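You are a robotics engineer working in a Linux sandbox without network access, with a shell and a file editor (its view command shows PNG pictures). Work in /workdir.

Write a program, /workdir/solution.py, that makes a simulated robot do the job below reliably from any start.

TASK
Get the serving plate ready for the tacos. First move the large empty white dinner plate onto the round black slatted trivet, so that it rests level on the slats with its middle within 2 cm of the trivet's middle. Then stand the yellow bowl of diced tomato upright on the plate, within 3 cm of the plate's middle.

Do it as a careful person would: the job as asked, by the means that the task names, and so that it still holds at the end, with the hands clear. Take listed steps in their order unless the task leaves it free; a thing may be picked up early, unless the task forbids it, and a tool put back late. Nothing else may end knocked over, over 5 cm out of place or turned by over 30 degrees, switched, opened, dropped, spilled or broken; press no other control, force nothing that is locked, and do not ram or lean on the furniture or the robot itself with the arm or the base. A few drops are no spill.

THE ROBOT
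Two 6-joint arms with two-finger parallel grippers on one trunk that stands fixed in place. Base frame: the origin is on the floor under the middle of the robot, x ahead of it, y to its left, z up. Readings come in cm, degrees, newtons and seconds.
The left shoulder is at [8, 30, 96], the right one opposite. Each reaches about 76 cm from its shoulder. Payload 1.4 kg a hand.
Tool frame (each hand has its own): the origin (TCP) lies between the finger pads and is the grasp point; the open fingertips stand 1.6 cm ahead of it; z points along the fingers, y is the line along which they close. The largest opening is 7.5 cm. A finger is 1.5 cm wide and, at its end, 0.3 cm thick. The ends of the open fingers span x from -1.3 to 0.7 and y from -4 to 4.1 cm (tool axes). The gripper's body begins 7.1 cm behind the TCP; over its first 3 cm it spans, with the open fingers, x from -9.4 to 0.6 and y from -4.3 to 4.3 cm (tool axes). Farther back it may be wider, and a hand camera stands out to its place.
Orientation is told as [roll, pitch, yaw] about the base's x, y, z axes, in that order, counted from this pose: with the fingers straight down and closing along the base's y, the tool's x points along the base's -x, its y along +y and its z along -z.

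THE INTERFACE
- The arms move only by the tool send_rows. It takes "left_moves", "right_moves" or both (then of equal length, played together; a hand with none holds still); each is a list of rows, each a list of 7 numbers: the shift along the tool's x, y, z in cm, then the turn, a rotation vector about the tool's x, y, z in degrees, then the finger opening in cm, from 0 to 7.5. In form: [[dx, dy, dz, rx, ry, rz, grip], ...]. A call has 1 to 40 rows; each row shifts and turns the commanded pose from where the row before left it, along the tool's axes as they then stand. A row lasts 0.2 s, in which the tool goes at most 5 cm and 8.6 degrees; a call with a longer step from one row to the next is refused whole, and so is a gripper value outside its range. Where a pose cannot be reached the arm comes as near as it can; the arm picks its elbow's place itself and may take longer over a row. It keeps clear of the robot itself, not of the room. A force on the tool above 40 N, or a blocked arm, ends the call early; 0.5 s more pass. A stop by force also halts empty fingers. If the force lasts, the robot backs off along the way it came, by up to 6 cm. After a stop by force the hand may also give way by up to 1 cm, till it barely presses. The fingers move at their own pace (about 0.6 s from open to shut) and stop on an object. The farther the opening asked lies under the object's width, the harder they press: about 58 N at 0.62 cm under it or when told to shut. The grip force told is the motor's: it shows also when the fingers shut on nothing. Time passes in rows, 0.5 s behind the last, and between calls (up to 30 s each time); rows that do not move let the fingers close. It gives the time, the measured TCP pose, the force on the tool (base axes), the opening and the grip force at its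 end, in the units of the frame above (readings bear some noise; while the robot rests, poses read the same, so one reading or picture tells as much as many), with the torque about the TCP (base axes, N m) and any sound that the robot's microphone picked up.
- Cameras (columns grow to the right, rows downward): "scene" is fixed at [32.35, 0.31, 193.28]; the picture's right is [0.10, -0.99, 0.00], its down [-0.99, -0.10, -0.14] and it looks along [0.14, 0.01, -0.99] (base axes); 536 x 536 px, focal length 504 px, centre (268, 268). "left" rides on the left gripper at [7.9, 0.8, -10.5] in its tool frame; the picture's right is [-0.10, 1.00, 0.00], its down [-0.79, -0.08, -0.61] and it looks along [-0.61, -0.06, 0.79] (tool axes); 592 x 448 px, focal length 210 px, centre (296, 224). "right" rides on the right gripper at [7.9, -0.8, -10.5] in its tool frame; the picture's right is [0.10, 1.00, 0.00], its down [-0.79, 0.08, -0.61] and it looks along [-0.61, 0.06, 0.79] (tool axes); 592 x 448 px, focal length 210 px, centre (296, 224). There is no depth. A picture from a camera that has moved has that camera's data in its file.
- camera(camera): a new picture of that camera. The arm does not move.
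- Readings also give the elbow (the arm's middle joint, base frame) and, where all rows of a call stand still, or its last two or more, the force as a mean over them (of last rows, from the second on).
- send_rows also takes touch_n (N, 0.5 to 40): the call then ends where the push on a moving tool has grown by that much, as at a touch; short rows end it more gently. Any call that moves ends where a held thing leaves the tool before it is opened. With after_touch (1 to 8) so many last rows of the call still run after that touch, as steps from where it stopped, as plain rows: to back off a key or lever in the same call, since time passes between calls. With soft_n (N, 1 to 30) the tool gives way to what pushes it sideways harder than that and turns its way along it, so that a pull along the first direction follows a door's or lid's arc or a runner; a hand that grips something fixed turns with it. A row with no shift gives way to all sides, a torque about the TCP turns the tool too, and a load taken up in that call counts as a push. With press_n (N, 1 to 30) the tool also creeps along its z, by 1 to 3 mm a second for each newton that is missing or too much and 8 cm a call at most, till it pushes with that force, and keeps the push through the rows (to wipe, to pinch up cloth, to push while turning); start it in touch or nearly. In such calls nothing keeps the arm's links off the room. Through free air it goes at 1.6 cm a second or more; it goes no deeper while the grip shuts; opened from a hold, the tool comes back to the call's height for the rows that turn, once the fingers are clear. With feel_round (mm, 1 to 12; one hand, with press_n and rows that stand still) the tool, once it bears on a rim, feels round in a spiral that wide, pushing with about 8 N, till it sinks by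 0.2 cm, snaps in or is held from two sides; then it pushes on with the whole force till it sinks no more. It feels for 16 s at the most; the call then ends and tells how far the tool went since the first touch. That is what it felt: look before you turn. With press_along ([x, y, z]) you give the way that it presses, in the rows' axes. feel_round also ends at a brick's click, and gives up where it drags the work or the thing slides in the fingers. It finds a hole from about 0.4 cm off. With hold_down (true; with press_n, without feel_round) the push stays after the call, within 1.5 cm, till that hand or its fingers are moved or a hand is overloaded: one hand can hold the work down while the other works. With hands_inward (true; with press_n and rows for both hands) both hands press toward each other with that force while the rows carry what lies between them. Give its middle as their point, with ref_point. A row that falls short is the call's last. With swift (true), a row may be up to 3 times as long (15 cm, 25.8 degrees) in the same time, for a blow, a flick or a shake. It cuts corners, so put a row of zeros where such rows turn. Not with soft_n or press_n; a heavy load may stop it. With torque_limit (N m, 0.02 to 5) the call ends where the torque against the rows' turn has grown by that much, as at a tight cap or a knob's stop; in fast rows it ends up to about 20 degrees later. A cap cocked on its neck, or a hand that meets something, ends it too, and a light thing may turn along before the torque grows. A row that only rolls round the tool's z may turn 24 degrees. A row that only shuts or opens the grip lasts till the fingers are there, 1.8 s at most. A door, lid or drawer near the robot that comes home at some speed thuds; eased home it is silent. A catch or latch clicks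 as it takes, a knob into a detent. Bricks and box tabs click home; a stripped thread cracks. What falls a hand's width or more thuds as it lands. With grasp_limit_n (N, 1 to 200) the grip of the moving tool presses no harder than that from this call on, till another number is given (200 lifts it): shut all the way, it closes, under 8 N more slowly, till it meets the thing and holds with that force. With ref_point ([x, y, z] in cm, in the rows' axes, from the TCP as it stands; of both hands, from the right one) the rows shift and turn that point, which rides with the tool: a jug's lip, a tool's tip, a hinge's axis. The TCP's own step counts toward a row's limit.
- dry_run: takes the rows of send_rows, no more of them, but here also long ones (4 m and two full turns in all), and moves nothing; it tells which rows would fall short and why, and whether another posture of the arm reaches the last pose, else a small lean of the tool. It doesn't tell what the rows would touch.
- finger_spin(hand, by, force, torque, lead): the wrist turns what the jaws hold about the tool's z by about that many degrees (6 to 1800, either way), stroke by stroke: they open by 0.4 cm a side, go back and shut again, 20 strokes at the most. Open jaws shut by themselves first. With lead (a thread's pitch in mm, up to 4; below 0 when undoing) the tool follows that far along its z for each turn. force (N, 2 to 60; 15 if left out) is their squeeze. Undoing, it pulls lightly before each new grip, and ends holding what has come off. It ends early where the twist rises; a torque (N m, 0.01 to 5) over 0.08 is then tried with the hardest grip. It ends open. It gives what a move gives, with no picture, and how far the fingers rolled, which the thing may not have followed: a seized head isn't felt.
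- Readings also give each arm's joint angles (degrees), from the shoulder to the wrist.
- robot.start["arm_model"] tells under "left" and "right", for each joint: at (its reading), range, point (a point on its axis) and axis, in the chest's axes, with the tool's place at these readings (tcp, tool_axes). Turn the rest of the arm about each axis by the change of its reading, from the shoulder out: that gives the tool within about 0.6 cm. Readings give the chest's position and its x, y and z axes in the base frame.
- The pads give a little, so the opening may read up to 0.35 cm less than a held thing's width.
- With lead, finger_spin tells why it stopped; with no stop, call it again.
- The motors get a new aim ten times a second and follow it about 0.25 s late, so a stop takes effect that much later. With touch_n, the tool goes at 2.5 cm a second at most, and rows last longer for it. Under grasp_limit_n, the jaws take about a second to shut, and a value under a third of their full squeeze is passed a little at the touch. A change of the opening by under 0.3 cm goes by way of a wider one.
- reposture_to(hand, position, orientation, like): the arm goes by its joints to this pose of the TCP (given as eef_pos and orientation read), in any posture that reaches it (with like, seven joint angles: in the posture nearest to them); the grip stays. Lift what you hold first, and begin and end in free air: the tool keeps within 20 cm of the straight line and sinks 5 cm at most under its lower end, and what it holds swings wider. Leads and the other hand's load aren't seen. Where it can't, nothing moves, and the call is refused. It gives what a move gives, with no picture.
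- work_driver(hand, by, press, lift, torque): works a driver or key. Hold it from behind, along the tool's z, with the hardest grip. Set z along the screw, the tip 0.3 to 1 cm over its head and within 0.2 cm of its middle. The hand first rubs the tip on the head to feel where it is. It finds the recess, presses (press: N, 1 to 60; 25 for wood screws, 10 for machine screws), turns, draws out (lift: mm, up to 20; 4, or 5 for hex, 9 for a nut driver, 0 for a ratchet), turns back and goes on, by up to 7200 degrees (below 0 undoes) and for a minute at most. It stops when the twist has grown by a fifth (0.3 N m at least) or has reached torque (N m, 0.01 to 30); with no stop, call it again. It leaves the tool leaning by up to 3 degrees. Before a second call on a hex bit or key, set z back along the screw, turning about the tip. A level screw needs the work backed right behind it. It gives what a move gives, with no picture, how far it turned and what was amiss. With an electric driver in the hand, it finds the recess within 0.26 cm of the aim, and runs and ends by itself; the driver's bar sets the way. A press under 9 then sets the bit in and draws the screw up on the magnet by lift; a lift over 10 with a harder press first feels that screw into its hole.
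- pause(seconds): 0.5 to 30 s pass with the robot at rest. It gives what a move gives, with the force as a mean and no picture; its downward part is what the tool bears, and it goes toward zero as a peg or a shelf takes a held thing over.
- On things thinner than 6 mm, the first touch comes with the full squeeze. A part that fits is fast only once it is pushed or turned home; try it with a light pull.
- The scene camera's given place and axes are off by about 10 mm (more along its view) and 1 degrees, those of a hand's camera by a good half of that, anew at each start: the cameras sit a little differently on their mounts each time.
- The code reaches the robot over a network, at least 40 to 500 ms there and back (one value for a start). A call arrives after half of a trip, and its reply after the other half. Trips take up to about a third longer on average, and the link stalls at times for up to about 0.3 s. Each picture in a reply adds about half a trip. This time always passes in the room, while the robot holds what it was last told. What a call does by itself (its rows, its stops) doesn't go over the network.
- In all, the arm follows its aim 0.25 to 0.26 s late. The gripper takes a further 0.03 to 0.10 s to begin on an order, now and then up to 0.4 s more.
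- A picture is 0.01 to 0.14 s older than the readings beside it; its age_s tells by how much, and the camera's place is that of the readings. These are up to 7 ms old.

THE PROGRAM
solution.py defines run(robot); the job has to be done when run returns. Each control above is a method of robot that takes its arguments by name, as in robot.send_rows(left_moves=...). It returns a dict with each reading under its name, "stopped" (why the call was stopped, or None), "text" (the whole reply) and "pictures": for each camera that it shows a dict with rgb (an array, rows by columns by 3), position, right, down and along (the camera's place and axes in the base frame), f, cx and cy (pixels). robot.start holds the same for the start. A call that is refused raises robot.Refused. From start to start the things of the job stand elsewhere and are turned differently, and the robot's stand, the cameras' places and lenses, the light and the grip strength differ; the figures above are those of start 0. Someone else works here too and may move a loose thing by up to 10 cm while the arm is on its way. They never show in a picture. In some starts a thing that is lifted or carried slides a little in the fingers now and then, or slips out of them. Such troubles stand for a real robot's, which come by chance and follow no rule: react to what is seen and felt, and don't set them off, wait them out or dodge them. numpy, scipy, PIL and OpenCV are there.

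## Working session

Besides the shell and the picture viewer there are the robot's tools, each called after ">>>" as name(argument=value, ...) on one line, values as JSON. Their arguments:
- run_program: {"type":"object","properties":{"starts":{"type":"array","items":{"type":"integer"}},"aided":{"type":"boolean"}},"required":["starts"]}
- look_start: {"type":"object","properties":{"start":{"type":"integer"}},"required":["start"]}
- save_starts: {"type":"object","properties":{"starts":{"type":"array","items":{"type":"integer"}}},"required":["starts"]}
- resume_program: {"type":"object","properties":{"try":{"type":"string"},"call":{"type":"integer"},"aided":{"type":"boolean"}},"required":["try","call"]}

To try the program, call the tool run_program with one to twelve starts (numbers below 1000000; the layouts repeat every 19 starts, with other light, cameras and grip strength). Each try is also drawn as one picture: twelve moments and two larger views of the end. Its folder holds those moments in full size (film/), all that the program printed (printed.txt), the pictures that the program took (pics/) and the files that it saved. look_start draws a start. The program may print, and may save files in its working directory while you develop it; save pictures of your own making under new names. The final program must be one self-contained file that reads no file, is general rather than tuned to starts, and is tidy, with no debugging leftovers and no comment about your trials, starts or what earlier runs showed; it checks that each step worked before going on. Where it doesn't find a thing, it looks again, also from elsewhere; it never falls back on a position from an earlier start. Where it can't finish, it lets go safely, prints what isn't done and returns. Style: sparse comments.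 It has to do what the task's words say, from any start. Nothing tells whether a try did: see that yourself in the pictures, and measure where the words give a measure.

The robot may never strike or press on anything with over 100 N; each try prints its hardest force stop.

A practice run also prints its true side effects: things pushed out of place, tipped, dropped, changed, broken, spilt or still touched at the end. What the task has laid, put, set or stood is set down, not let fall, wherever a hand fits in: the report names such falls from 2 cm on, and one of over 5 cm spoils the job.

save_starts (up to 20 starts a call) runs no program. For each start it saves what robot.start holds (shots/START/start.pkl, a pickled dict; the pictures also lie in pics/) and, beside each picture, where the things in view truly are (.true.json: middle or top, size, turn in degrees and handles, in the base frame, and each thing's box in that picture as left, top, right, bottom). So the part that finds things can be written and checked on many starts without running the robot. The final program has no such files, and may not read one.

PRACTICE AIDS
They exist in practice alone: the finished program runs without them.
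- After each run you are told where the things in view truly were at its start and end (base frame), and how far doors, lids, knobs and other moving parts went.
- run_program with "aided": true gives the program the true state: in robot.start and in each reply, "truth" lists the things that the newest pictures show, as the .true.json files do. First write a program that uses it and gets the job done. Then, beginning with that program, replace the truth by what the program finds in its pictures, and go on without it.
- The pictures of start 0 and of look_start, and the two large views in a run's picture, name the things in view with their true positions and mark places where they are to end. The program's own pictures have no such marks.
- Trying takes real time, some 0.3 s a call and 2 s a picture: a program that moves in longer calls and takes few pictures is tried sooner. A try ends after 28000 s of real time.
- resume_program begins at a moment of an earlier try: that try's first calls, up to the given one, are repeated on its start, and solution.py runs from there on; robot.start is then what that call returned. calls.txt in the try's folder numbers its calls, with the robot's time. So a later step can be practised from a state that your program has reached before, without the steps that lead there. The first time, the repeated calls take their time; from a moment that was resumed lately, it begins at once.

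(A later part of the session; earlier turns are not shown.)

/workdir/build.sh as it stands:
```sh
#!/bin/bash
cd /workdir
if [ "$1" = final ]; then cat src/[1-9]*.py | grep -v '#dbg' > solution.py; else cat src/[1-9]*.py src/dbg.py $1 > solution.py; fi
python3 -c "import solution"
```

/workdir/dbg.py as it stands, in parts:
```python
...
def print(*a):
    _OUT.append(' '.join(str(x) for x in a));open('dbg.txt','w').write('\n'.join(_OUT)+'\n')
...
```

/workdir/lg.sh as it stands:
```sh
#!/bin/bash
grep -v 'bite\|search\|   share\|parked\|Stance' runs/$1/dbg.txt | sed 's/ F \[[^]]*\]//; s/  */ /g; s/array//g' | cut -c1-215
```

```bash
cd /workdir && ./lg.sh 034_start51 | head -120
```

```text
 11.7 p1 edge 0.79
 11.7 p1 survey (('T', [45.1, -3.1, 90.8], 0), ([ 0.11, 2.55, -0.05])) (('P', [50.0, -38.6, 91.2], 0), ([0.06, 2.12, 0. ])) (('B', [56.2, 15.2, 92.6], 0), ([ 0.25, 2.77, -0.07]))
 11.7 p1 route plate 0.00 right None
 15.8 p2 view0 [ 35.42 -28.17 101.04] lag [-0.03 0.28 -0.04] p 31.4 w 3.5 share 0.72 d [-0.22 -2.18 0.07] tilt 4.3 err [-0.16 -0.06 0.07] ('P', [50.0, -38.6, 91.2], 0)
 15.8 p2 skew 4.3
 18.0 p3 view1 [ 36.26 -30.4 97.54] lag [-0.13 0.17 -0.05] p 25.6 w 3.5 share 0.70 d [-0.15 -0.19 0.04] tilt 0.3 err [-0.74 -0.74 0.03] ('P', [50.0, -38.6, 91.2], 0)
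 18.0 p3 skew 4.5
 20.2 p4 view2 [ 36.34 -30.84 93.78] lag [-0.1 0.23 -0.28] p 23.5 w 3.5 share 0.70 d [ 0. 0.09 -0.08] tilt 0.1 err [-0.73 -0.68 0.02] ('P', [50.0, -38.6, 91.2], 0)
 20.2 p4 skew 4.6
 23.2 p5 view3 [ 40.44 -33.86 92.81] lag [0.2 0.38 0.12] p 21.7 w 3.5 share 0.61 d [0.2 0.04 0.06] tilt 0.2 err [-0.53 -0.64 0.09] ('P', [50.0, -38.6, 91.2], 0)
 23.2 p5 skew 4.7
 26.0 p5 shut [ 40.68 -33.66 92.33] lag [-0.01 0.33 0.24] p 19.0 w 0.47 60.1
 28.6 p6 inspect [ 40.44 -33.62 93.8 ] lag [0.19 0.18 3.19] p 8.3 w 0.49 share 0.52 moved [0.31 0.52 0.27] n [-0.01 1.19] miss [-0.53 -0.22 -0.08] err [-0.41 -0.76 -0.05] ('P', [50.4, -38.5, 93.4], 2)
 30.6 p6 LOOSE [ 39.96 -34.1 96.17] lag [0.4 0.15 2.34] p 6.3 w 1.48 2.5
 32.0 p7 inspect [ 39.88 -34.09 95.63] lag [0.48 0.14 2.88] p 7.7 w 0.32 share 0.51 moved [-0.03 -0.06 -0.17] n [-0.84 0.04] miss [ 0.1 0.37 -0.39] err [-0.97 -0.7 0.06] ('P', [50.3, -39.2, 95.1], 1)
 35.8 p8 inspect [ 36.39 -23.08 95. ] lag [0.47 0.52 3.43] p 8.3 w 0.32 share 0.51 moved [ 0.03 0.07 -0. ] n [0.05 0.89] miss [0.02 0.48 0.38] err [-0.69 -0.76 0.09] ('P', [48.1, -23.8, 94.3], 2)
 35.8 p9 track 0.97 offset [-0.73 -3.03 0.07] togo [-2.93 20.98] [0.04 2.27 0.02] [ 0.11 2.55 -0.05] ('T', [45.1, -3.1, 90.8], 0)
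 39.7 p10 inspect [ 34.81 -16.88 94.88] lag [0.63 0.76 3.71] p 8.6 w 0.24 share 0.53 moved [ 0.32 0.46 -0.18] n [0.43 1.2 ] miss [-0.11 0.19 0.75] err [-1.18 -0.8 0.12] ('P', [47.4, -14.8, 93.9], 2)
 39.7 p11 track 0.97 offset [-1.25 -3.13 0.07] togo [-2.25 11.94] [0.07 2.34 0.05] [ 0.12 2.57 -0.05] ('T', [45.1, -3.1, 90.8], 0)
 42.6 p12 inspect [ 34.69 -17.01 94.96] lag [0.43 0.44 3.77] p 8.3 w 0.23 share 0.54 moved [ 0.24 -0. -0.01] n [0.05 1.11] miss [-0.24 0.33 0.62] err [-0.96 -0.73 0.15] ('P', [47.3, -15.0, 94.0], 2)
 45.7 p13 inspect [32.81 -8.57 95.16] lag [0.6 0.99 4.03] p 8.2 w 0.16 share 0.57 moved [ 0.28 0.34 -0.14] n [0.02 0.68] miss [-0.1 0.4 0.53] err [-1.07 -1.01 0.34] ('P', [45.2, -3.3, 93.9], 2)
 45.7 p14 track 0.97 offset [-1.23 -3.47 0.07] togo [-0.12 0.34] [0.16 2.46 0.27] [ 0.14 2.6 -0.05] ('T', [45.1, -3.1, 90.8], 0)
 47.9 p15 inspect [32.64 -8.59 94.96] lag [0.47 0.63 3.89] p 8.0 w 0.16 share 0.56 moved [ 0.13 0.03 -0.09] n [-0.06 0.45] miss [-0.07 0.31 0.37] err [-1.02 -0.96 0.3 ] ('P', [45.1, -3.3, 93.7], 2)
 51.4 p15 landed [32.47 -8.66 94.52] lag [ 0.11 0.35 -0.26] p 15.5 w 0.15
 51.4 p16 landing miss [ 0.43 0.36 -0. ] ('P', [44.8, -3.5, 93.0], 2) ('T', [45.1, -3.1, 90.8], 0)
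 57.0 p17 after [ 27.23 -10.09 98.56] lag [0.13 0.4 0.7 ] p 24.5 w 3.53 share 0.89 [ 0.84 -0.06 0.19] tilt 0.9 ('P', [44.7, -3.5, 92.8], 0) ('T', [45.1, -3.1, 90.8], 0) ('B', [56.2, 15.2, 92.6], 0)
 62.5 p18 survey (('T', [45.1, -3.1, 90.8], 0), ([ 0.14, 2.6 , -0.05])) (('P', [44.7, -3.5, 92.8], 0), ([ 0.1 , 2.57, -0.1 ])) (('B', [56.2, 15.2, 92.6], 0), ([ 0.25, 2.77, -0.07]))
 62.5 p18 route bowl 1.54 left None
 67.1 p19 view0 [ 47.53 19.89 105.38] lag [ 0.16 0.16 -0.33] p 70.2 w 3.2 share 0.76 d [ 0.15 -2.8 1.25] tilt 3.0 err [ 0.4 -0.03 1.17] ('B', [56.2, 15.2, 92.6], 0)
 67.1 p19 skew 3.0
 69.6 p20 view1 [ 48.98 17.39 102.36] lag [ 0.17 0.05 -0.59] p 70.4 w 3.2 share 0.79 d [-0.08 -0.22 0.06] tilt 0.8 err [-0.12 -0.02 0.71] ('B', [56.2, 15.2, 92.6], 0)
 69.6 p20 skew 2.4
 71.7 p21 view2 [49.71 16.75 99.64] lag [ 0.07 0.19 -0.53] p 70.2 w 3.2 share 0.78 d [ 0.01 -0.18 -0.46] tilt 0.2 err [-0.07 -0.28 0.32] ('B', [56.2, 15.2, 92.6], 0)
 71.7 p21 skew 2.3
 74.5 p21 settle [ 0.04 0.22 -0.57]
 75.5 p22 view3 [51. 16.29 94.52] lag [ 0.13 0.27 -0.47] p 70.2 w 3.2 share 0.81 d [ 0.06 0.06 -0.15] tilt 0.2 err [-0.01 -0.23 0.18] ('B', [56.2, 15.2, 92.6], 0)
 75.5 p22 skew 2.5
 78.7 p22 shut [50.96 16.13 94.52] lag [ 0.19 0.3 -0.17] p 70.6 w 0.67 37.1
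 80.9 p23 inspect [50.92 15.86 96.31] lag [0.99 0.04 1.55] p 70.9 w 0.67 share 0.68 moved [-0.43 -0.9 0.08] n [-2.91 1.19] miss [0.24 1.29 0.04] err [-0.09 -0.28 0.32] ('B', [55.6, 13.7, 94.4], 3)
 85.6 p24 STOP [ 51.74 16.39 103.49] lag [ 0.32 0.51 -0.15] p 70.4 w 0.0 ["left joints allow a turn about the tool's z of: [30.0, -210.0]", 'stopped in row 11 (left hand): the held thing left the tool; the commanded
 85.6 p24 SETBACK stopped in row 11 (left hand): the held thing left the tool; the commanded pose is now the measured one
 87.4 p24 eased 3.2 [ 49.75 16.88 110.44]
 93.7 p25 survey (('T', [45.1, -3.1, 90.8], 0), ([ 0.14, 2.6 , -0.05])) (('P', [44.7, -3.5, 92.8], 0), ([ 0.11, 2.58, -0.1 ])) (('B', [52.1, 16.0, 92.6], 0), ([ 0.17, 2.83, -0.07]))
 93.7 p25 route bowl 1.54 left None
 97.8 p26 view0 [ 43.57 21.54 105.09] lag [-0.05 -0.6 -0.04] p 70.0 w 3.2 share 0.78 d [-0.23 -2.81 0.47] tilt 0.7 err [-0.06 0.02 0.4 ] ('B', [52.1, 16.0, 92.6], 0)
 97.8 p26 skew 3.1
100.2 p27 view1 [ 45.16 19.05 101.87] lag [-0.2 -0.84 -0.47] p 70.2 w 3.2 share 0.80 d [ 0.04 -0.23 -0.05] tilt 0.7 err [-0.11 -0.13 0.22] ('B', [52.1, 16.0, 92.6], 0)
100.2 p27 skew 2.5
101.9 p27 settle [-0.27 -0.56 -0.66]
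103.0 p28 view2 [45.8 17.86 98.73] lag [-0.3 -0.59 -0.63] p 70.0 w 3.2 share 0.79 d [-0.05 -0.05 -0.06] tilt 0.2 err [-0.12 -0.25 0.24] ('B', [52.1, 16.0, 92.6], 0)
103.0 p28 skew 2.4
105.2 p28 settle [-0.27 -0.24 -0.6 ]
106.1 p29 view3 [47. 17.5 94.49] lag [-0.25 -0.42 -0.53] p 70.0 w 3.2 share 0.81 d [ 0.07 0.08 -0.09] tilt 0.1 err [-0.04 -0.16 0.17] ('B', [52.1, 16.0, 92.6], 0)
106.1 p29 skew 2.5
109.5 p29 shut [47.14 17.87 94.41] lag [-0.1 -0.52 -0.07] p 70.6 w 0.65 36.5
111.6 p30 inspect [47.36 18.3 95.91] lag [ 0.8 -0.55 1.82] p 71.0 w 0.65 share 0.68 moved [-0.4 -1.01 0.08] n [-2.8 0.31] miss [-0.03 0.62 0.43] err [ 0. -0.08 0.22] ('B', [52.0, 15.9, 94.1], 3)
115.4 p31 STOP [ 48.52 19.09 100.93] lag [-0.18 -0.28 2.26] p 70.3 w 0.06 ["left joints allow a turn about the tool's z of: [30.0, -210.0]", 'stopped in row 10 (left hand): the held thing left the tool; the commande
115.4 p31 SETBACK stopped in row 10 (left hand): the held thing left the tool; the commanded pose is now the measured one
122.7 p32 survey (('T', [45.1, -3.1, 90.8], 0), ([ 0.14, 2.6 , -0.05])) (('P', [44.7, -3.5, 92.8], 0), ([ 0.11, 2.58, -0.1 ])) (('B', [53.1, 16.8, 92.6], 0), ([ 0.25, 2.8 , -0.07]))
122.7 p32 route bowl 1.54 left None
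126.8 p33 view0 [ 44.6 22.32 105.26] lag [-0.04 -0.79 -0.21] p 70.4 w 3.19 share 0.79 d [-0.23 -2.77 0.46] tilt 0.4 err [0.02 0.04 0.39] ('B', [53.1, 16.8, 92.6], 0)
126.8 p33 skew 2.3
128.9 p34 view1 [ 46.29 19.49 102.26] lag [-0.18 -0.74 -0.7 ] p 70.3 w 3.19 share 0.79 d [-0.02 -0.21 -0.12] tilt 0.2 err [ 0.01 -0.23 0.32] ('B', [53.1, 16.8, 92.6], 0)
128.9 p34 skew 2.5
130.7 p34 settle [-0.32 -0.69 -0.79]
131.9 p35 view2 [46.78 18.38 98.66] lag [-0.3 -0.57 -0.68] p 70.1 w 3.19 share 0.80 d [-0.01 -0.08 -0.07] tilt 0.1 err [-0.01 -0.29 0.22] ('B', [53.1, 16.8, 92.6], 0)
131.9 p35 skew 2.5
133.9 p35 settle [-0.31 -0.43 -0.7 ]
135.1 p36 view3 [48.13 18.21 94.46] lag [-0.34 -0.63 -0.62] p 70.0 w 3.19 share 0.79 d [ 0.03 -0.03 -0.1 ] tilt 0.4 err [ 0.02 -0.32 0.12] ('B', [53.1, 16.8, 92.6], 0)
135.1 p36 skew 2.6
138.0 p36 shut [48.09 18.35 94.36] lag [-0.03 -0.46 -0.08] p 71.0 w 0.67 51.7
140.2 p36 shut [48.06 18.39 94.31] lag [ 0. -0.5 -0.03] p 71.2 w 0.68 41.9
142.3 p37 inspect [48.22 18.84 95.83] lag [ 0.82 -0.53 1.87] p 71.4 w 0.68 share 0.69 moved [-0.41 -0.79 0.28] n [-3.17 0.52] miss [-0.05 0.4 0.31] err [-0.01 -0.11 0.29] ('B', [52.9, 16.8, 94.1], 3)
146.1 p38 STOP [ 49.26 19.45 101.1 ] lag [-0.08 -0.29 1.92] p 71.2 w 0.0 ["left joints allow a turn about the tool's z of: [30.0, -210.0]", 'stopped in row 10 (left hand): the held thing left the tool; the commanded
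146.1 p38 SETBACK stopped in row 10 (left hand): the held thing left the tool; the commanded pose is now the measured one
153.5 p39 survey (('T', [45.1, -3.1, 90.8], 0), ([ 0.14, 2.6 , -0.05])) (('P', [44.7, -3.5, 92.8], 0), ([ 0.1 , 2.58, -0.1 ])) (('B', [56.3, 17.1, 92.6], 0), ([ 0.24, 2.77, -0.07]))
153.5 p39 route bowl 1.54 left None
157.8 p40 view0 [ 47.89 22.29 105.46] lag [-0.17 -0.65 -0.41] p 69.9 w 3.2 share 0.77 d [-0.29 -2.73 0.5 ] tilt 0.3 err [-0.05 0.04 0.43] ('B', [56.3, 17.1, 92.6], 0)
157.8 p40 skew 2.7
159.9 p41 view1 [ 49.33 19.59 102.31] lag [-0.18 -0.68 -0.75] p 69.8 w 3.2 share 0.78 d [ 0.03 -0.19 -0.09] tilt 0.2 err [-0.05 -0.2 0.34] ('B', [56.3, 17.1, 92.6], 0)
159.9 p41 skew 2.5
161.6 p41 settle [-0.41 -0.6 -0.72]
162.7 p42 view2 [49.88 18.55 98.44] lag [-0.33 -0.51 -0.33] p 70.3 w 3.2 share 0.81 d [-0.02 -0.06 -0.07] tilt 0.2 err [-0.05 -0.28 0.29] ('B', [56.3, 17.1, 92.6], 0)
162.7 p42 skew 2.6
164.8 p42 settle [-0.33 -0.3 -0.83]
166.0 p43 view3 [51.3 18.35 94.59] lag [-0.4 -0.45 -0.79] p 69.9 w 3.2 share 0.80 d [ 0.07 0.02 -0.13] tilt 0.2 err [ 0.02 -0.25 0.16] ('B', [56.3, 17.1, 92.6], 0)
166.0 p43 skew 2.4
169.1 p43 shut [51.31 18.53 94.43] lag [-0.07 -0.38 -0.08] p 70.8 w 0.6 31.3
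171.5 p44 inspect [51.48 18.92 95.83] lag [ 0.82 -0.47 2.02] p 71.0 w 0.6 share 0.69 moved [-0.41 -0.96 0.2 ] n [-4.42 -1.96] miss [-0.13 0.41 0.4 ] err [-0.04 -0.22 0.36] ('B', [56.2, 16.9, 94.0], 5)
174.2 p45 inspect [50.92 17.56 97.02] lag [ 0.4 -0.65 0.78] p 73.5 w 0.6 share 0.67 moved [-0. -0.03 0.01] n [-1.17 0.07] miss [-0.56 -0.49 -0.59] err [-0.03 -0.42 0.16] ('B', [55.7, 15.8, 95.2], 1)
178.2 p47 inspect [ 50.7 17.59 102.3 ] lag [ 0.48 -0.6 0.87] p 73.4 w 0.6 share 0.68 moved [ 0.05 -0. 0. ] n [-1.36 -0.07] miss [-0.41 -0.53 -0.49] err [ 0.1 -0.39 0.16] ('B', [55.4, 15.8, 100.5], 1)
183.0 p48 inspect [ 43.06 3.46 102.16] lag [ 0.18 -0.95 0.99] p 73.8 w 0.6 share 0.68 moved [-0.01 0.03 -0.02] n [-0.96 0.17] miss [-0.58 -0.64 -0.29] err [-0.1 -0.63 0.26] ('B', [46.9, 0.4, 100.2], 1)
183.0 p48 plate share 0.48 [ 0.14 -0.19 0.17] [-0.5 0.08] [ 0.02 -0.63 0.32] [-0.1 -0.63 0.26]
186.3 p49 inspect [41.57 0.1 99.51] lag [ 0.12 -0.92 0.61] p 73.5 w 0.6 share 0.68 moved [-0. 0.02 -0. ] n [-0.99 0.67] miss [-0.65 -0.49 -0.74] err [-0.21 -0.68 0.33] ('B', [45.5, -2.9, 97.5], 1)
186.3 p49 plate share 0.37 [-0.18 -0.13 0.06] [-0.6 0.31] [-0.16 -0.76 0.38] [-0.21 -0.68 0.33]
188.4 p50 inspect [41.37 -0.15 98.42] lag [ 0.16 -0.84 0.76] p 73.7 w 0.6 share 0.67 moved [0. 0.05 0.03] n [-0.43 0.57] miss [-0.59 -0.42 -0.61] err [-0.21 -0.7 0.36] ('B', [45.3, -3.1, 96.4], 1)
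190.9 p50 landed [41.23 -0.15 96.75] lag [-0.39 -0.43 -0.28] p 73.9 w 0.6
195.1 p51 after [ 39.95 1.13 102.53] lag [-0.61 -0.31 0.89] p 74.8 w 3.21 share 0.64 [0.03 0.06 0.01] tilt 0.7 ('P', [44.7, -3.5, 92.8], 0) ('T', [45.1, -3.1, 90.8], 0) ('B', [45.2, -3.2, 94.7], 0)
199.1 p52 survey (('T', [45.1, -3.1, 90.8], 0), ([ 0.14, 2.6 , -0.05])) (('P', [44.7, -3.5, 92.8], 0), ([ 0.11, 2.58, -0.1 ])) (('B', [45.2, -3.2, 94.7], 0), ([ 0.09, 2.58, -0.02]))
```

```bash
cd /workdir && ./build.sh final && grep -n "dbg\|note(\|LOG\|truth" solution.py; awk 'length>120' solution.py; tail -5 solution.py; python3 -m pyflakes solution.py 2>&1 | head
```

```text
# The feature falls by about contrast across the outline; wall is the side's lean at the rim and its radius of curvature.
        print("Not done: the bowl does not stand in the middle of the plate.")


def run(robot):
    Job(robot).work()
python3.13: No module named pyflakes
```

>>> run_program(starts=[100,101,102,103,104,105,106,107,108,109,110,111])

```text
start 100: the program ran to its end; ended at 90 s after 63 calls; force stops 0; side effects: none; picture: runs/036_start100/film.png
truly, at the start (base frame, cm): dinner plate middle [55.2, -27.7, 91.2], turned -2.0 degrees; trivet middle [55.2, 4.5, 90.8], turned 104.0 degrees; tomato bowl middle [55.4, 26.2, 92.6], turned -180.0 degrees; utensil drawer middle [64.6, 50.6, 74.2], slid to 0.0 (shut 0.0, open 34.0); linen drawer middle [64.6, 8.4, 74.2], slid to 0.0 (shut 0.0, open 34.0); packet drawer middle [64.6, -33.9, 74.2], slid to 0.0 (shut 0.0, open 34.0); small bowl middle [77.0, 54.5, 92.0], turned -90.0 degrees
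truly, at the end (base frame, cm): dinner plate middle [55.6, 4.6, 92.8], turned 27.0 degrees; tomato bowl middle [56.6, 4.2, 94.7], turned 147.0 degrees
truly, parts that move: utensil drawer slides from 0 (shut) to 340 (open) mm: 0 at the start, 0 to 0 on the way, 0 at the end; linen drawer slides from 0 (shut) to 340 (open) mm: 0 at the start, 0 to 0 on the way, 0 at the end; packet drawer slides from 0 (shut) to 340 (open) mm: 0 at the start, 0 to 0 on the way, 0 at the end; lid release button slides from 0 (shut) to 4 (open) mm: -0 at the start, -0 to -0 on the way, -0 at the end; cook button slides from 0 (shut) to 2 (open) mm: -0 at the start, -0 to -0 on the way, -0 at the end; warm button slides from 0 (shut) to 2 (open) mm: -0 at the start, -0 to -0 on the way, -0 at the end
Done: the plate is on the trivet and the bowl stands on the plate.

start 101: the program ran to its end; ended at 125 s after 68 calls; force stops 0; side effects: none; picture: runs/036_start101/film.png
truly, at the start (base frame, cm): dinner plate middle [47.0, -41.4, 91.2], turned -173.0 degrees; trivet middle [50.5, -11.3, 90.8], turned 60.0 degrees; tomato bowl middle [55.0, 29.2, 92.6], turned 37.0 degrees; utensil drawer middle [54.6, 40.6, 74.2], slid to 0.0 (shut 0.0, open 34.0); packet drawer middle [54.6, -43.9, 74.2], slid to 0.0 (shut 0.0, open 34.0); small bowl middle [67.0, 44.5, 92.0], turned -90.0 degrees; linen drawer middle [54.6, -1.6, 74.2], slid to 0.0 (shut 0.0, open 34.0)
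truly, at the end (base frame, cm): dinner plate middle [50.6, -11.0, 92.8], turned -138.0 degrees; tomato bowl middle [49.9, -11.0, 94.7], turned -16.0 degrees; packet drawer middle [54.6, -43.9, 74.2], slid to 0.0 (shut 0.0, open 34.0); small bowl middle [67.0, 44.5, 92.0], turned -90.0 degrees
truly, parts that move: utensil drawer slides from 0 (shut) to 340 (open) mm: 0 at the start, 0 to 0 on the way, 0 at the end; packet drawer slides from 0 (shut) to 340 (open) mm: 0 at the start, 0 to 0 on the way, 0 at the end; linen drawer slides from 0 (shut) to 340 (open) mm: 0 at the start, 0 to 0 on the way, 0 at the end; cook button slides from 0 (shut) to 2 (open) mm: -0 at the start, -0 to -0 on the way, -0 at the end; lid release button slides from 0 (shut) to 4 (open) mm: -0 at the start, -0 to -0 on the way, -0 at the end; warm button slides from 0 (shut) to 2 (open) mm: -0 at the start, -0 to -0 on the way, -0 at the end
Done: the plate is on the trivet and the bowl stands on the plate.

start 102: the program ran to its end; ended at 87 s after 63 calls; force stops 0; side effects: none; picture: runs/036_start102/film.png
truly, at the start (base frame, cm): dinner plate middle [47.1, -29.1, 91.2], turned -166.0 degrees; trivet middle [52.8, -0.4, 90.8], turned -100.0 degrees; tomato bowl middle [42.9, 31.8, 92.6], turned 87.0 degrees; utensil drawer middle [54.6, 50.6, 74.2], slid to 0.0 (shut 0.0, open 34.0); linen drawer middle [54.6, 8.4, 74.2], slid to 0.0 (shut 0.0, open 34.0); packet drawer middle [54.6, -33.9, 74.2], slid to 0.0 (shut 0.0, open 34.0)
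truly, at the end (base frame, cm): dinner plate middle [52.6, -0.5, 92.8], turned -139.0 degrees; tomato bowl middle [52.3, -0.7, 94.7], turned 44.0 degrees; packet drawer middle [54.6, -33.9, 74.2], slid to 0.0 (shut 0.0, open 34.0); black air fryer plug middle [64.0, -53.8, 106.2], turned -180.0 degrees
truly, parts that move: utensil drawer slides from 0 (shut) to 340 (open) mm: 0 at the start, 0 to 0 on the way, 0 at the end; linen drawer slides from 0 (shut) to 340 (open) mm: 0 at the start, 0 to 0 on the way, 0 at the end; packet drawer slides from 0 (shut) to 340 (open) mm: 0 at the start, 0 to 0 on the way, 0 at the end; cook button slides from 0 (shut) to 2 (open) mm: -0 at the start, -0 to -0 on the way, -0 at the end; lid release button slides from 0 (shut) to 4 (open) mm: -0 at the start, -0 to -0 on the way, -0 at the end; warm button slides from 0 (shut) to 2 (open) mm: -0 at the start, -0 to -0 on the way, -0 at the end
Done: the plate is on the trivet and the bowl stands on the plate.

start 103: the program ran to its end; ended at 140 s after 67 calls; force stops 0; side effects: none; picture: runs/036_start103/film.png
truly, at the start (base frame, cm): dinner plate middle [55.0, -23.0, 91.2], turned -90.0 degrees; trivet middle [54.3, 4.1, 90.8], turned 130.0 degrees; tomato bowl middle [66.0, 30.2, 92.6], turned 100.0 degrees; packet drawer middle [59.6, -28.9, 74.2], slid to 0.0 (shut 0.0, open 34.0); linen drawer middle [59.6, 13.4, 74.2], slid to 0.0 (shut 0.0, open 34.0); utensil drawer middle [59.6, 55.6, 74.2], slid to 0.0 (shut 0.0, open 34.0)
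truly, at the end (base frame, cm): dinner plate middle [54.8, 4.4, 92.8], turned -62.0 degrees; tomato bowl middle [54.4, 4.1, 94.7], turned 68.0 degrees
truly, parts that move: packet drawer slides from 0 (shut) to 340 (open) mm: 0 at the start, 0 to 0 on the way, 0 at the end; linen drawer slides from 0 (shut) to 340 (open) mm: 0 at the start, 0 to 0 on the way, 0 at the end; utensil drawer slides from 0 (shut) to 340 (open) mm: 0 at the start, 0 to 0 on the way, 0 at the end; cook button slides from 0 (shut) to 2 (open) mm: -0 at the start, -0 to -0 on the way, -0 at the end; lid release button slides from 0 (shut) to 4 (open) mm: -0 at the start, -0 to -0 on the way, -0 at the end; warm button slides from 0 (shut) to 2 (open) mm: -0 at the start, -0 to -0 on the way, -0 at the end
Done: the plate is on the trivet and the bowl stands on the plate.

start 104: the program ran to its end; ended at 105 s after 75 calls; force stops 0; side effects: none; picture: runs/036_start104/film.png
truly, at the start (base frame, cm): dinner plate middle [46.3, -17.1, 91.2], turned -175.0 degrees; trivet middle [44.8, 8.5, 90.8], turned -13.0 degrees; tomato bowl middle [55.6, 27.7, 92.6], turned -78.0 degrees; packet drawer middle [54.6, -28.9, 74.2], slid to 0.0 (shut 0.0, open 34.0); linen drawer middle [54.6, 13.4, 74.2], slid to 0.0 (shut 0.0, open 34.0); utensil drawer middle [54.6, 55.6, 74.2], slid to 0.0 (shut 0.0, open 34.0); black air fryer plug middle [64.0, -48.8, 106.2], turned -180.0 degrees
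truly, at the end (base frame, cm): dinner plate middle [44.4, 8.5, 92.8], turned -141.0 degrees; tomato bowl middle [44.5, 8.8, 94.7], turned -108.0 degrees; black air fryer plug middle [64.0, -48.8, 106.2], turned -180.0 degrees; packet drawer middle [54.6, -28.9, 74.2], slid to 0.0 (shut 0.0, open 34.0)
truly, parts that move: packet drawer slides from 0 (shut) to 340 (open) mm: 0 at the start, 0 to 0 on the way, 0 at the end; linen drawer slides from 0 (shut) to 340 (open) mm: 0 at the start, 0 to 0 on the way, 0 at the end; utensil drawer slides from 0 (shut) to 340 (open) mm: 0 at the start, 0 to 0 on the way, 0 at the end; cook button slides from 0 (shut) to 2 (open) mm: -0 at the start, -0 to -0 on the way, -0 at the end; lid release button slides from 0 (shut) to 4 (open) mm: -0 at the start, -0 to -0 on the way, -0 at the end
Setback: the plate is not where it was
Done: the plate is on the trivet and the bowl stands on the plate.

start 105: the program ran to its end; ended at 152 s after 86 calls; force stops 0; side effects: none; picture: runs/036_start105/film.png
truly, at the start (base frame, cm): dinner plate middle [48.0, -21.4, 91.2], turned -9.0 degrees; trivet middle [51.2, 8.7, 90.8], turned -24.0 degrees; tomato bowl middle [57.0, 28.8, 92.6], turned -14.0 degrees; packet drawer middle [54.6, -33.9, 74.2], slid to 0.0 (shut 0.0, open 34.0); utensil drawer middle [54.6, 50.6, 74.2], slid to 0.0 (shut 0.0, open 34.0); linen drawer middle [54.6, 8.4, 74.2], slid to 0.0 (shut 0.0, open 34.0); small bowl middle [67.0, 54.5, 92.0], turned -90.0 degrees
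truly, at the end (base frame, cm): dinner plate middle [50.7, 8.9, 92.8], turned 18.0 degrees; tomato bowl middle [50.8, 8.9, 94.7], turned -53.0 degrees; packet drawer middle [54.6, -33.9, 74.2], slid to 0.0 (shut 0.0, open 34.0); black air fryer plug middle [64.0, -53.8, 106.2], turned -180.0 degrees
truly, parts that move: packet drawer slides from 0 (shut) to 340 (open) mm: 0 at the start, 0 to 0 on the way, 0 at the end; utensil drawer slides from 0 (shut) to 340 (open) mm: 0 at the start, 0 to 0 on the way, 0 at the end; linen drawer slides from 0 (shut) to 340 (open) mm: 0 at the start, 0 to 0 on the way, 0 at the end; lid release button slides from 0 (shut) to 4 (open) mm: -0 at the start, -0 to -0 on the way, -0 at the end; cook button slides from 0 (shut) to 2 (open) mm: -0 at the start, -0 to -0 on the way, -0 at the end; warm button slides from 0 (shut) to 2 (open) mm: -0 at the start, -0 to -0 on the way, -0 at the end
Done: the plate is on the trivet and the bowl stands on the plate.

start 106: the program ran to its end; ended at 124 s after 66 calls; force stops 0; side effects: none; picture: runs/036_start106/film.png
truly, at the start (base frame, cm): dinner plate middle [53.5, -31.7, 91.2], turned 0.0 degrees; trivet middle [47.5, -5.3, 90.8], turned 150.0 degrees; tomato bowl middle [63.1, 34.4, 92.6], turned 172.0 degrees; packet drawer middle [59.6, -38.9, 74.2], slid to 0.0 (shut 0.0, open 34.0); utensil drawer middle [59.6, 45.6, 74.2], slid to 0.0 (shut 0.0, open 34.0); linen drawer middle [59.6, 3.4, 74.2], slid to 0.0 (shut 0.0, open 34.0)
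truly, at the end (base frame, cm): dinner plate middle [48.2, -5.6, 92.8], turned 31.0 degrees; tomato bowl middle [49.2, -5.9, 94.7], turned 128.0 degrees
truly, parts that move: packet drawer slides from 0 (shut) to 340 (open) mm: 0 at the start, 0 to 0 on the way, 0 at the end; utensil drawer slides from 0 (shut) to 340 (open) mm: 0 at the start, 0 to 0 on the way, 0 at the end; linen drawer slides from 0 (shut) to 340 (open) mm: 0 at the start, 0 to 0 on the way, 0 at the end; lid release button slides from 0 (shut) to 4 (open) mm: -0 at the start, -0 to -0 on the way, -0 at the end; cook button slides from 0 (shut) to 2 (open) mm: -0 at the start, -0 to -0 on the way, -0 at the end; warm button slides from 0 (shut) to 2 (open) mm: -0 at the start, -0 to -0 on the way, -0 at the end
Done: the plate is on the trivet and the bowl stands on the plate.

start 107: the program ran to its end; ended at 91 s after 65 calls; force stops 0; side effects: none; picture: runs/036_start107/film.png
truly, at the start (base frame, cm): dinner plate middle [49.1, -39.7, 91.2], turned -89.0 degrees; trivet middle [42.9, 5.5, 90.8], turned -91.0 degrees; tomato bowl middle [54.9, 30.1, 92.6], turned 76.0 degrees; utensil drawer middle [54.6, 45.6, 74.2], slid to 0.0 (shut 0.0, open 34.0); packet drawer middle [54.6, -38.9, 74.2], slid to 0.0 (shut 0.0, open 34.0); linen drawer middle [54.6, 3.4, 74.2], slid to 0.0 (shut 0.0, open 34.0); small bowl middle [67.0, 49.5, 92.0], turned -90.0 degrees
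truly, at the end (base frame, cm): dinner plate middle [43.5, 5.8, 92.8], turned -32.0 degrees; tomato bowl middle [44.4, 6.0, 94.7], turned 42.0 degrees; packet drawer middle [54.6, -38.9, 74.2], slid to 0.0 (shut 0.0, open 34.0); black air fryer plug middle [64.0, -58.8, 106.2], turned -180.0 degrees
truly, parts that move: utensil drawer slides from 0 (shut) to 340 (open) mm: 0 at the start, 0 to 0 on the way, 0 at the end; packet drawer slides from 0 (shut) to 340 (open) mm: 0 at the start, 0 to 0 on the way, 0 at the end; linen drawer slides from 0 (shut) to 340 (open) mm: 0 at the start, 0 to 0 on the way, 0 at the end; lid release button slides from 0 (shut) to 4 (open) mm: -0 at the start, -0 to -0 on the way, -0 at the end
Done: the plate is on the trivet and the bowl stands on the plate.

start 108: the program ran to its end; ended at 97 s after 64 calls; force stops 0; side effects: none; picture: runs/036_start108/film.png
truly, at the start (base frame, cm): dinner plate middle [50.0, -38.6, 91.2], turned 94.0 degrees; trivet middle [45.1, -3.1, 90.8], turned -80.0 degrees; tomato bowl middle [56.2, 15.2, 92.6], turned 26.0 degrees; packet drawer middle [54.6, -38.9, 74.2], slid to 0.0 (shut 0.0, open 34.0); utensil drawer middle [54.6, 45.6, 74.2], slid to 0.0 (shut 0.0, open 34.0); linen drawer middle [54.6, 3.4, 74.2], slid to 0.0 (shut 0.0, open 34.0); small bowl middle [67.0, 49.5, 92.0], turned -90.0 degrees
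truly, at the end (base frame, cm): dinner plate middle [45.6, -3.5, 92.8], turned 145.0 degrees; tomato bowl middle [46.8, -3.5, 94.7], turned 1.0 degrees; packet drawer middle [54.6, -38.9, 74.2], slid to 0.0 (shut 0.0, open 34.0); black air fryer plug middle [64.0, -58.8, 106.2], turned -180.0 degrees
truly, parts that move: packet drawer slides from 0 (shut) to 340 (open) mm: 0 at the start, 0 to 0 on the way, 0 at the end; utensil drawer slides from 0 (shut) to 340 (open) mm: 0 at the start, 0 to 0 on the way, 0 at the end; linen drawer slides from 0 (shut) to 340 (open) mm: 0 at the start, 0 to 0 on the way, 0 at the end; lid release button slides from 0 (shut) to 4 (open) mm: -0 at the start, -0 to -0 on the way, -0 at the end; cook button slides from 0 (shut) to 2 (open) mm: -0 at the start, -0 to -0 on the way, -0 at the end
Done: the plate is on the trivet and the bowl stands on the plate.

start 109: the program ran to its end; ended at 110 s after 71 calls; force stops 0; side effects: none; picture: runs/036_start109/film.png
truly, at the start (base frame, cm): dinner plate middle [47.8, -28.7, 91.2], turned 171.0 degrees; trivet middle [49.1, 3.7, 90.8], turned 39.0 degrees; tomato bowl middle [52.7, 34.2, 92.6], turned -144.0 degrees; black air fryer plug middle [64.0, -48.8, 106.2], turned -180.0 degrees; cooking spoon middle [75.5, -21.5, 91.5], turned 68.0 degrees; packet drawer middle [54.6, -28.9, 74.2], slid to 0.0 (shut 0.0, open 34.0); linen drawer middle [54.6, 13.4, 74.2], slid to 0.0 (shut 0.0, open 34.0); utensil drawer middle [54.6, 55.6, 74.2], slid to 0.0 (shut 0.0, open 34.0)
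truly, at the end (base frame, cm): dinner plate middle [48.8, 4.0, 92.8], turned -150.0 degrees; tomato bowl middle [48.7, 4.0, 94.7], turned 177.0 degrees; black air fryer plug middle [64.0, -48.8, 106.2], turned -180.0 degrees; packet drawer middle [54.6, -28.9, 74.2], slid to 0.0 (shut 0.0, open 34.0); linen drawer middle [54.6, 13.4, 74.2], slid to 0.0 (shut 0.0, open 34.0)
truly, parts that move: packet drawer slides from 0 (shut) to 340 (open) mm: 0 at the start, 0 to 0 on the way, 0 at the end; linen drawer slides from 0 (shut) to 340 (open) mm: 0 at the start, 0 to 0 on the way, 0 at the end; utensil drawer slides from 0 (shut) to 340 (open) mm: 0 at the start, 0 to 0 on the way, 0 at the end; cook button slides from 0 (shut) to 2 (open) mm: -0 at the start, -0 to -0 on the way, -0 at the end; lid release button slides from 0 (shut) to 4 (open) mm: -0 at the start, -0 to -0 on the way, -0 at the end; warm button slides from 0 (shut) to 2 (open) mm: -0 at the start, -0 to -0 on the way, -0 at the end
Done: the plate is on the trivet and the bowl stands on the plate.

start 110: the program ran to its end; ended at 155 s after 98 calls; force stops 0; side effects: none; picture: runs/036_start110/film.png
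truly, at the start (base frame, cm): dinner plate middle [53.6, -16.2, 91.2], turned 5.0 degrees; trivet middle [59.9, 22.1, 90.8], turned 37.0 degrees; tomato bowl middle [56.2, 40.9, 92.6], turned 82.0 degrees; packet drawer middle [59.6, -28.9, 74.2], slid to 0.0 (shut 0.0, open 34.0); linen drawer middle [59.6, 13.4, 74.2], slid to 0.0 (shut 0.0, open 34.0); utensil drawer middle [59.6, 55.6, 74.2], slid to 0.0 (shut 0.0, open 34.0)
truly, at the end (base frame, cm): dinner plate middle [59.6, 22.4, 92.8], turned 38.0 degrees; tomato bowl middle [59.1, 22.1, 94.7], turned 52.0 degrees
truly, parts that move: packet drawer slides from 0 (shut) to 340 (open) mm: 0 at the start, 0 to 0 on the way, 0 at the end; linen drawer slides from 0 (shut) to 340 (open) mm: 0 at the start, 0 to 0 on the way, 0 at the end; utensil drawer slides from 0 (shut) to 340 (open) mm: 0 at the start, 0 to 0 on the way, 0 at the end; lid release button slides from 0 (shut) to 4 (open) mm: -0 at the start, -0 to -0 on the way, -0 at the end; cook button slides from 0 (shut) to 2 (open) mm: -0 at the start, -0 to -0 on the way, -0 at the end
Done: the plate is on the trivet and the bowl stands on the plate.

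start 111: the program ran to its end; ended at 87 s after 63 calls; force stops 0; side effects: none; picture: runs/036_start111/film.png
truly, at the start (base frame, cm): dinner plate middle [49.1, -20.3, 91.2], turned -90.0 degrees; trivet middle [41.0, 6.6, 90.8], turned -89.0 degrees; tomato bowl middle [45.0, 29.5, 92.6], turned -159.0 degrees; packet drawer middle [54.6, -33.9, 74.2], slid to 0.0 (shut 0.0, open 34.0); utensil drawer middle [54.6, 50.6, 74.2], slid to 0.0 (shut 0.0, open 34.0); linen drawer middle [54.6, 8.4, 74.2], slid to 0.0 (shut 0.0, open 34.0); small bowl middle [67.0, 54.5, 92.0], turned -90.0 degrees
truly, at the end (base frame, cm): dinner plate middle [41.5, 6.6, 92.8], turned -60.0 degrees; tomato bowl middle [42.5, 6.6, 94.7], turned 158.0 degrees; packet drawer middle [54.6, -33.9, 74.2], slid to 0.0 (shut 0.0, open 34.0); black air fryer plug middle [64.0, -53.8, 106.2], turned -180.0 degrees; utensil drawer middle [54.6, 50.6, 74.2], slid to 0.0 (shut 0.0, open 34.0)
truly, parts that move: packet drawer slides from 0 (shut) to 340 (open) mm: 0 at the start, 0 to 0 on the way, 0 at the end; utensil drawer slides from 0 (shut) to 340 (open) mm: 0 at the start, 0 to 0 on the way, 0 at the end; linen drawer slides from 0 (shut) to 340 (open) mm: 0 at the start, 0 to 0 on the way, 0 at the end; lid release button slides from 0 (shut) to 4 (open) mm: -0 at the start, -0 to -0 on the way, -0 at the end
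Done: the plate is on the trivet and the bowl stands on the plate.
```

```bash
cd /workdir && cp solution.py final_v1.py && ls runs/036_start100 runs/036_start100/film | head -40; cat sm.sh; python3 - <<'E'
import numpy as np
d={100:((55.2,4.5),(55.6,4.6),(56.6,4.2)),101:((50.5,-11.3),(50.6,-11.0),(49.9,-11.0)),102:((52.8,-.4),(52.6,-.5),(52.3,-.7)),103:((54.3,4.1),(54.8,4.4),(54.4,4.1)),104:((44.8,8.5),(44.4,8.5),(44.5,8.8)),105:((51.2,8.7),(50.7,8.9),(50.8,8.9)),106:((47.5,-5.3),(48.2,-5.6),(49.2,-5.9)),107:((42.9,5.5),(43.5,5.8),(44.4,6.0)),108:((45.1,-3.1),(45.6,-3.5),(46.8,-3.5)),109:((49.1,3.7),(48.8,4.0),(48.7,4.0)),110:((59.9,22.1),(59.6,22.4),(59.1,22.1)),111:((41,6.6),(41.5,6.6),(42.5,6.6))}
for k,(t,p,b) in d.items(): print(k, round(np.hypot(*np.subtract(t,p)),2), round(np.hypot(*np.subtract(b,p)),2))
E
grep -il "thud\|left the tool" runs/036_*/calls.txt
```

```text
runs/036_start100:
calls.txt
film
film.png
pics
printed.txt
solution.py

runs/036_start100/film:
00_0s.png
01_11s.png
02_16s.png
03_23s.png
04_31s.png
05_39s.png
06_49s.png
07_59s.png
08_68s.png
09_76s.png
10_89s.png
11_90s.png
#!/bin/bash
for d in $(ls -d runs/$1_* | sort -V); do echo $(basename $d) bite $(grep bite $d/dbg.txt | awk '{printf "%.1f ",$4}') L$(grep -c LOOSE $d/dbg.txt) land$(grep -c 'landing miss' $d/dbg.txt) $(grep ' after ' $d/dbg.txt | grep -o 'tilt [0-9.]*') true $(grep survey $d/dbg.txt | tail -1 | grep -o '\], [0-9]*)' | tr -dc '0-9 \n'); done
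100 0.41 1.08
101 0.32 0.7
102 0.22 0.36
103 0.58 0.5
104 0.4 0.32
105 0.54 0.1
106 0.76 1.04
107 0.67 0.92
108 0.64 1.2
109 0.42 0.1
110 0.42 0.58
111 0.5 1.0
```

View /workdir/runs/036_start110/film.png

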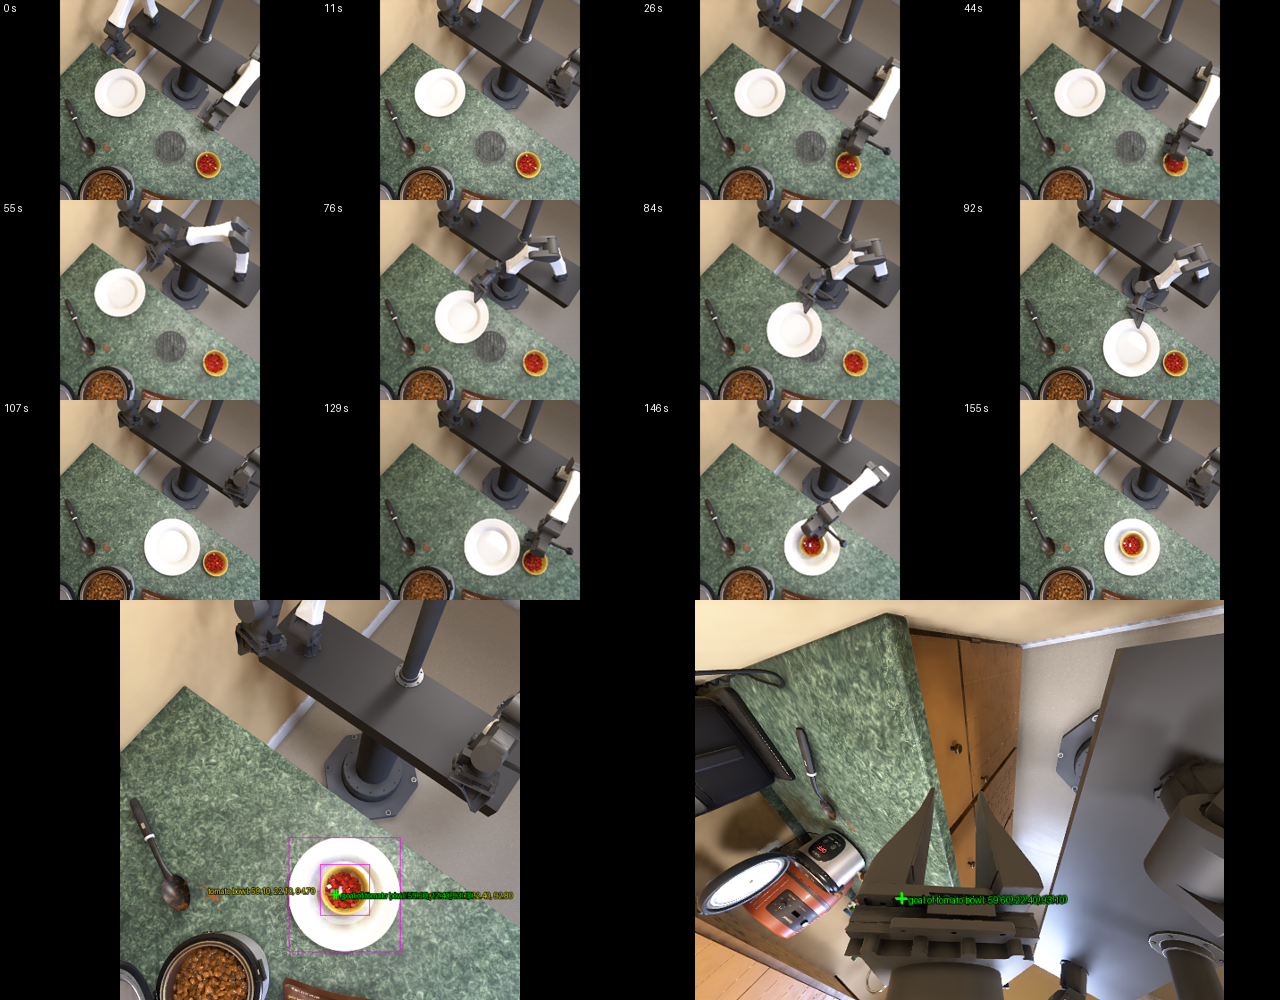

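```bash
cd /workdir && cat > ends.py <<'E'
import sys,glob
from PIL import Image, ImageDraw
ds=sorted(glob.glob(f'runs/{sys.argv[1]}_*'))
W=400
M=Image.new('RGB',(W*4,W*((len(ds)+3)//4)))
for i,d in enumerate(ds):
    im=Image.open(sorted(glob.glob(d+'/film/*.png'))[-1]).convert('RGB').resize((W,W))
    ImageDraw.Draw(im).text((5,5),d[5:],fill=(255,0,255))
    M.paste(im,(W*(i%4),W*(i//4)))
M.save('ends.png')
E
python3 ends.py 036; head -30 runs/036_start104/calls.txt; cat src/dbg.py
```

```text
1 1.6 s send_rows
2 4.8 s send_rows
3 6.5 s send_rows
4 10.4 s send_rows
5 10.5 s camera
6 14.9 s send_rows
7 15.0 s camera
8 16.6 s send_rows
9 16.7 s camera
10 18.6 s send_rows
11 18.7 s camera
12 20.8 s send_rows
13 24.1 s send_rows
14 24.2 s camera
15 27.8 s send_rows
16 27.9 s camera
17 29.3 s send_rows
18 29.4 s camera
19 30.8 s send_rows
20 31.6 s send_rows
21 31.6 s camera
22 33.6 s send_rows
23 33.7 s camera
24 36.3 s send_rows
25 39.0 s send_rows
26 39.1 s camera
27 40.7 s send_rows
28 40.8 s camera
29 43.4 s send_rows
30 43.5 s camera
import pickle,traceback
np.set_printoptions(precision=2,suppress=True,linewidth=200)
LOG=[];TR={};_OUT=[];CLK=[0]
def note(*a):
    _OUT.append('%5.1f p%d '%(CLK[0],len(LOG))+' '.join(str(x) for x in a));open('dbg.txt','w').write('\n'.join(_OUT)+'\n')
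def savelog(): pickle.dump(LOG,open('log.pkl','wb'))
class Spy:
    def __init__(s,r):
        s._r=r;s.start=r.start;s.Refused=r.Refused;s._note(r.start);s.last=r.start
    def _note(s,r):
        for x in r.get('truth',[]): TR[x['name']]=x
    def __getattr__(s,n):
        def f(**k):
            r=getattr(s._r,n)(**k);s._note(r)
            if 'clock' in r: s.last=r;CLK[0]=r['clock']
            for key in r:
                if 'sound' in key or 'heard' in key: note('SOUND',key,r[key])
            if n=='camera':
                LOG.append(dict(cam=k['camera'],truth=dict(TR),read={a:b for a,b in s.last.items() if a not in('pictures','truth')}));savelog()
            return r
        return f
NAMES={'plate':'dinner plate','trivet':'trivet','bowl':'tomato bowl'}
def tr(t):
    x=TR.get(NAMES[t.name]);return (t.name[0].upper(),x['centre'],x['tilt']) if x else ''
def err(t,c):
    x=TR.get(NAMES[t.name]);return (c-np.array(x['centre'])-t.height/2*UP) if x and c is not None else ''
def st(a,tag='',*more):
    note(tag,a.tcp,'lag',a.command[0]-a.tcp,'p %.1f'%np.degrees(np.arcsin(-a.axes[2,2])),'F',a.reply[a.name+'_ft_force'],'w',a.width,*more)
```

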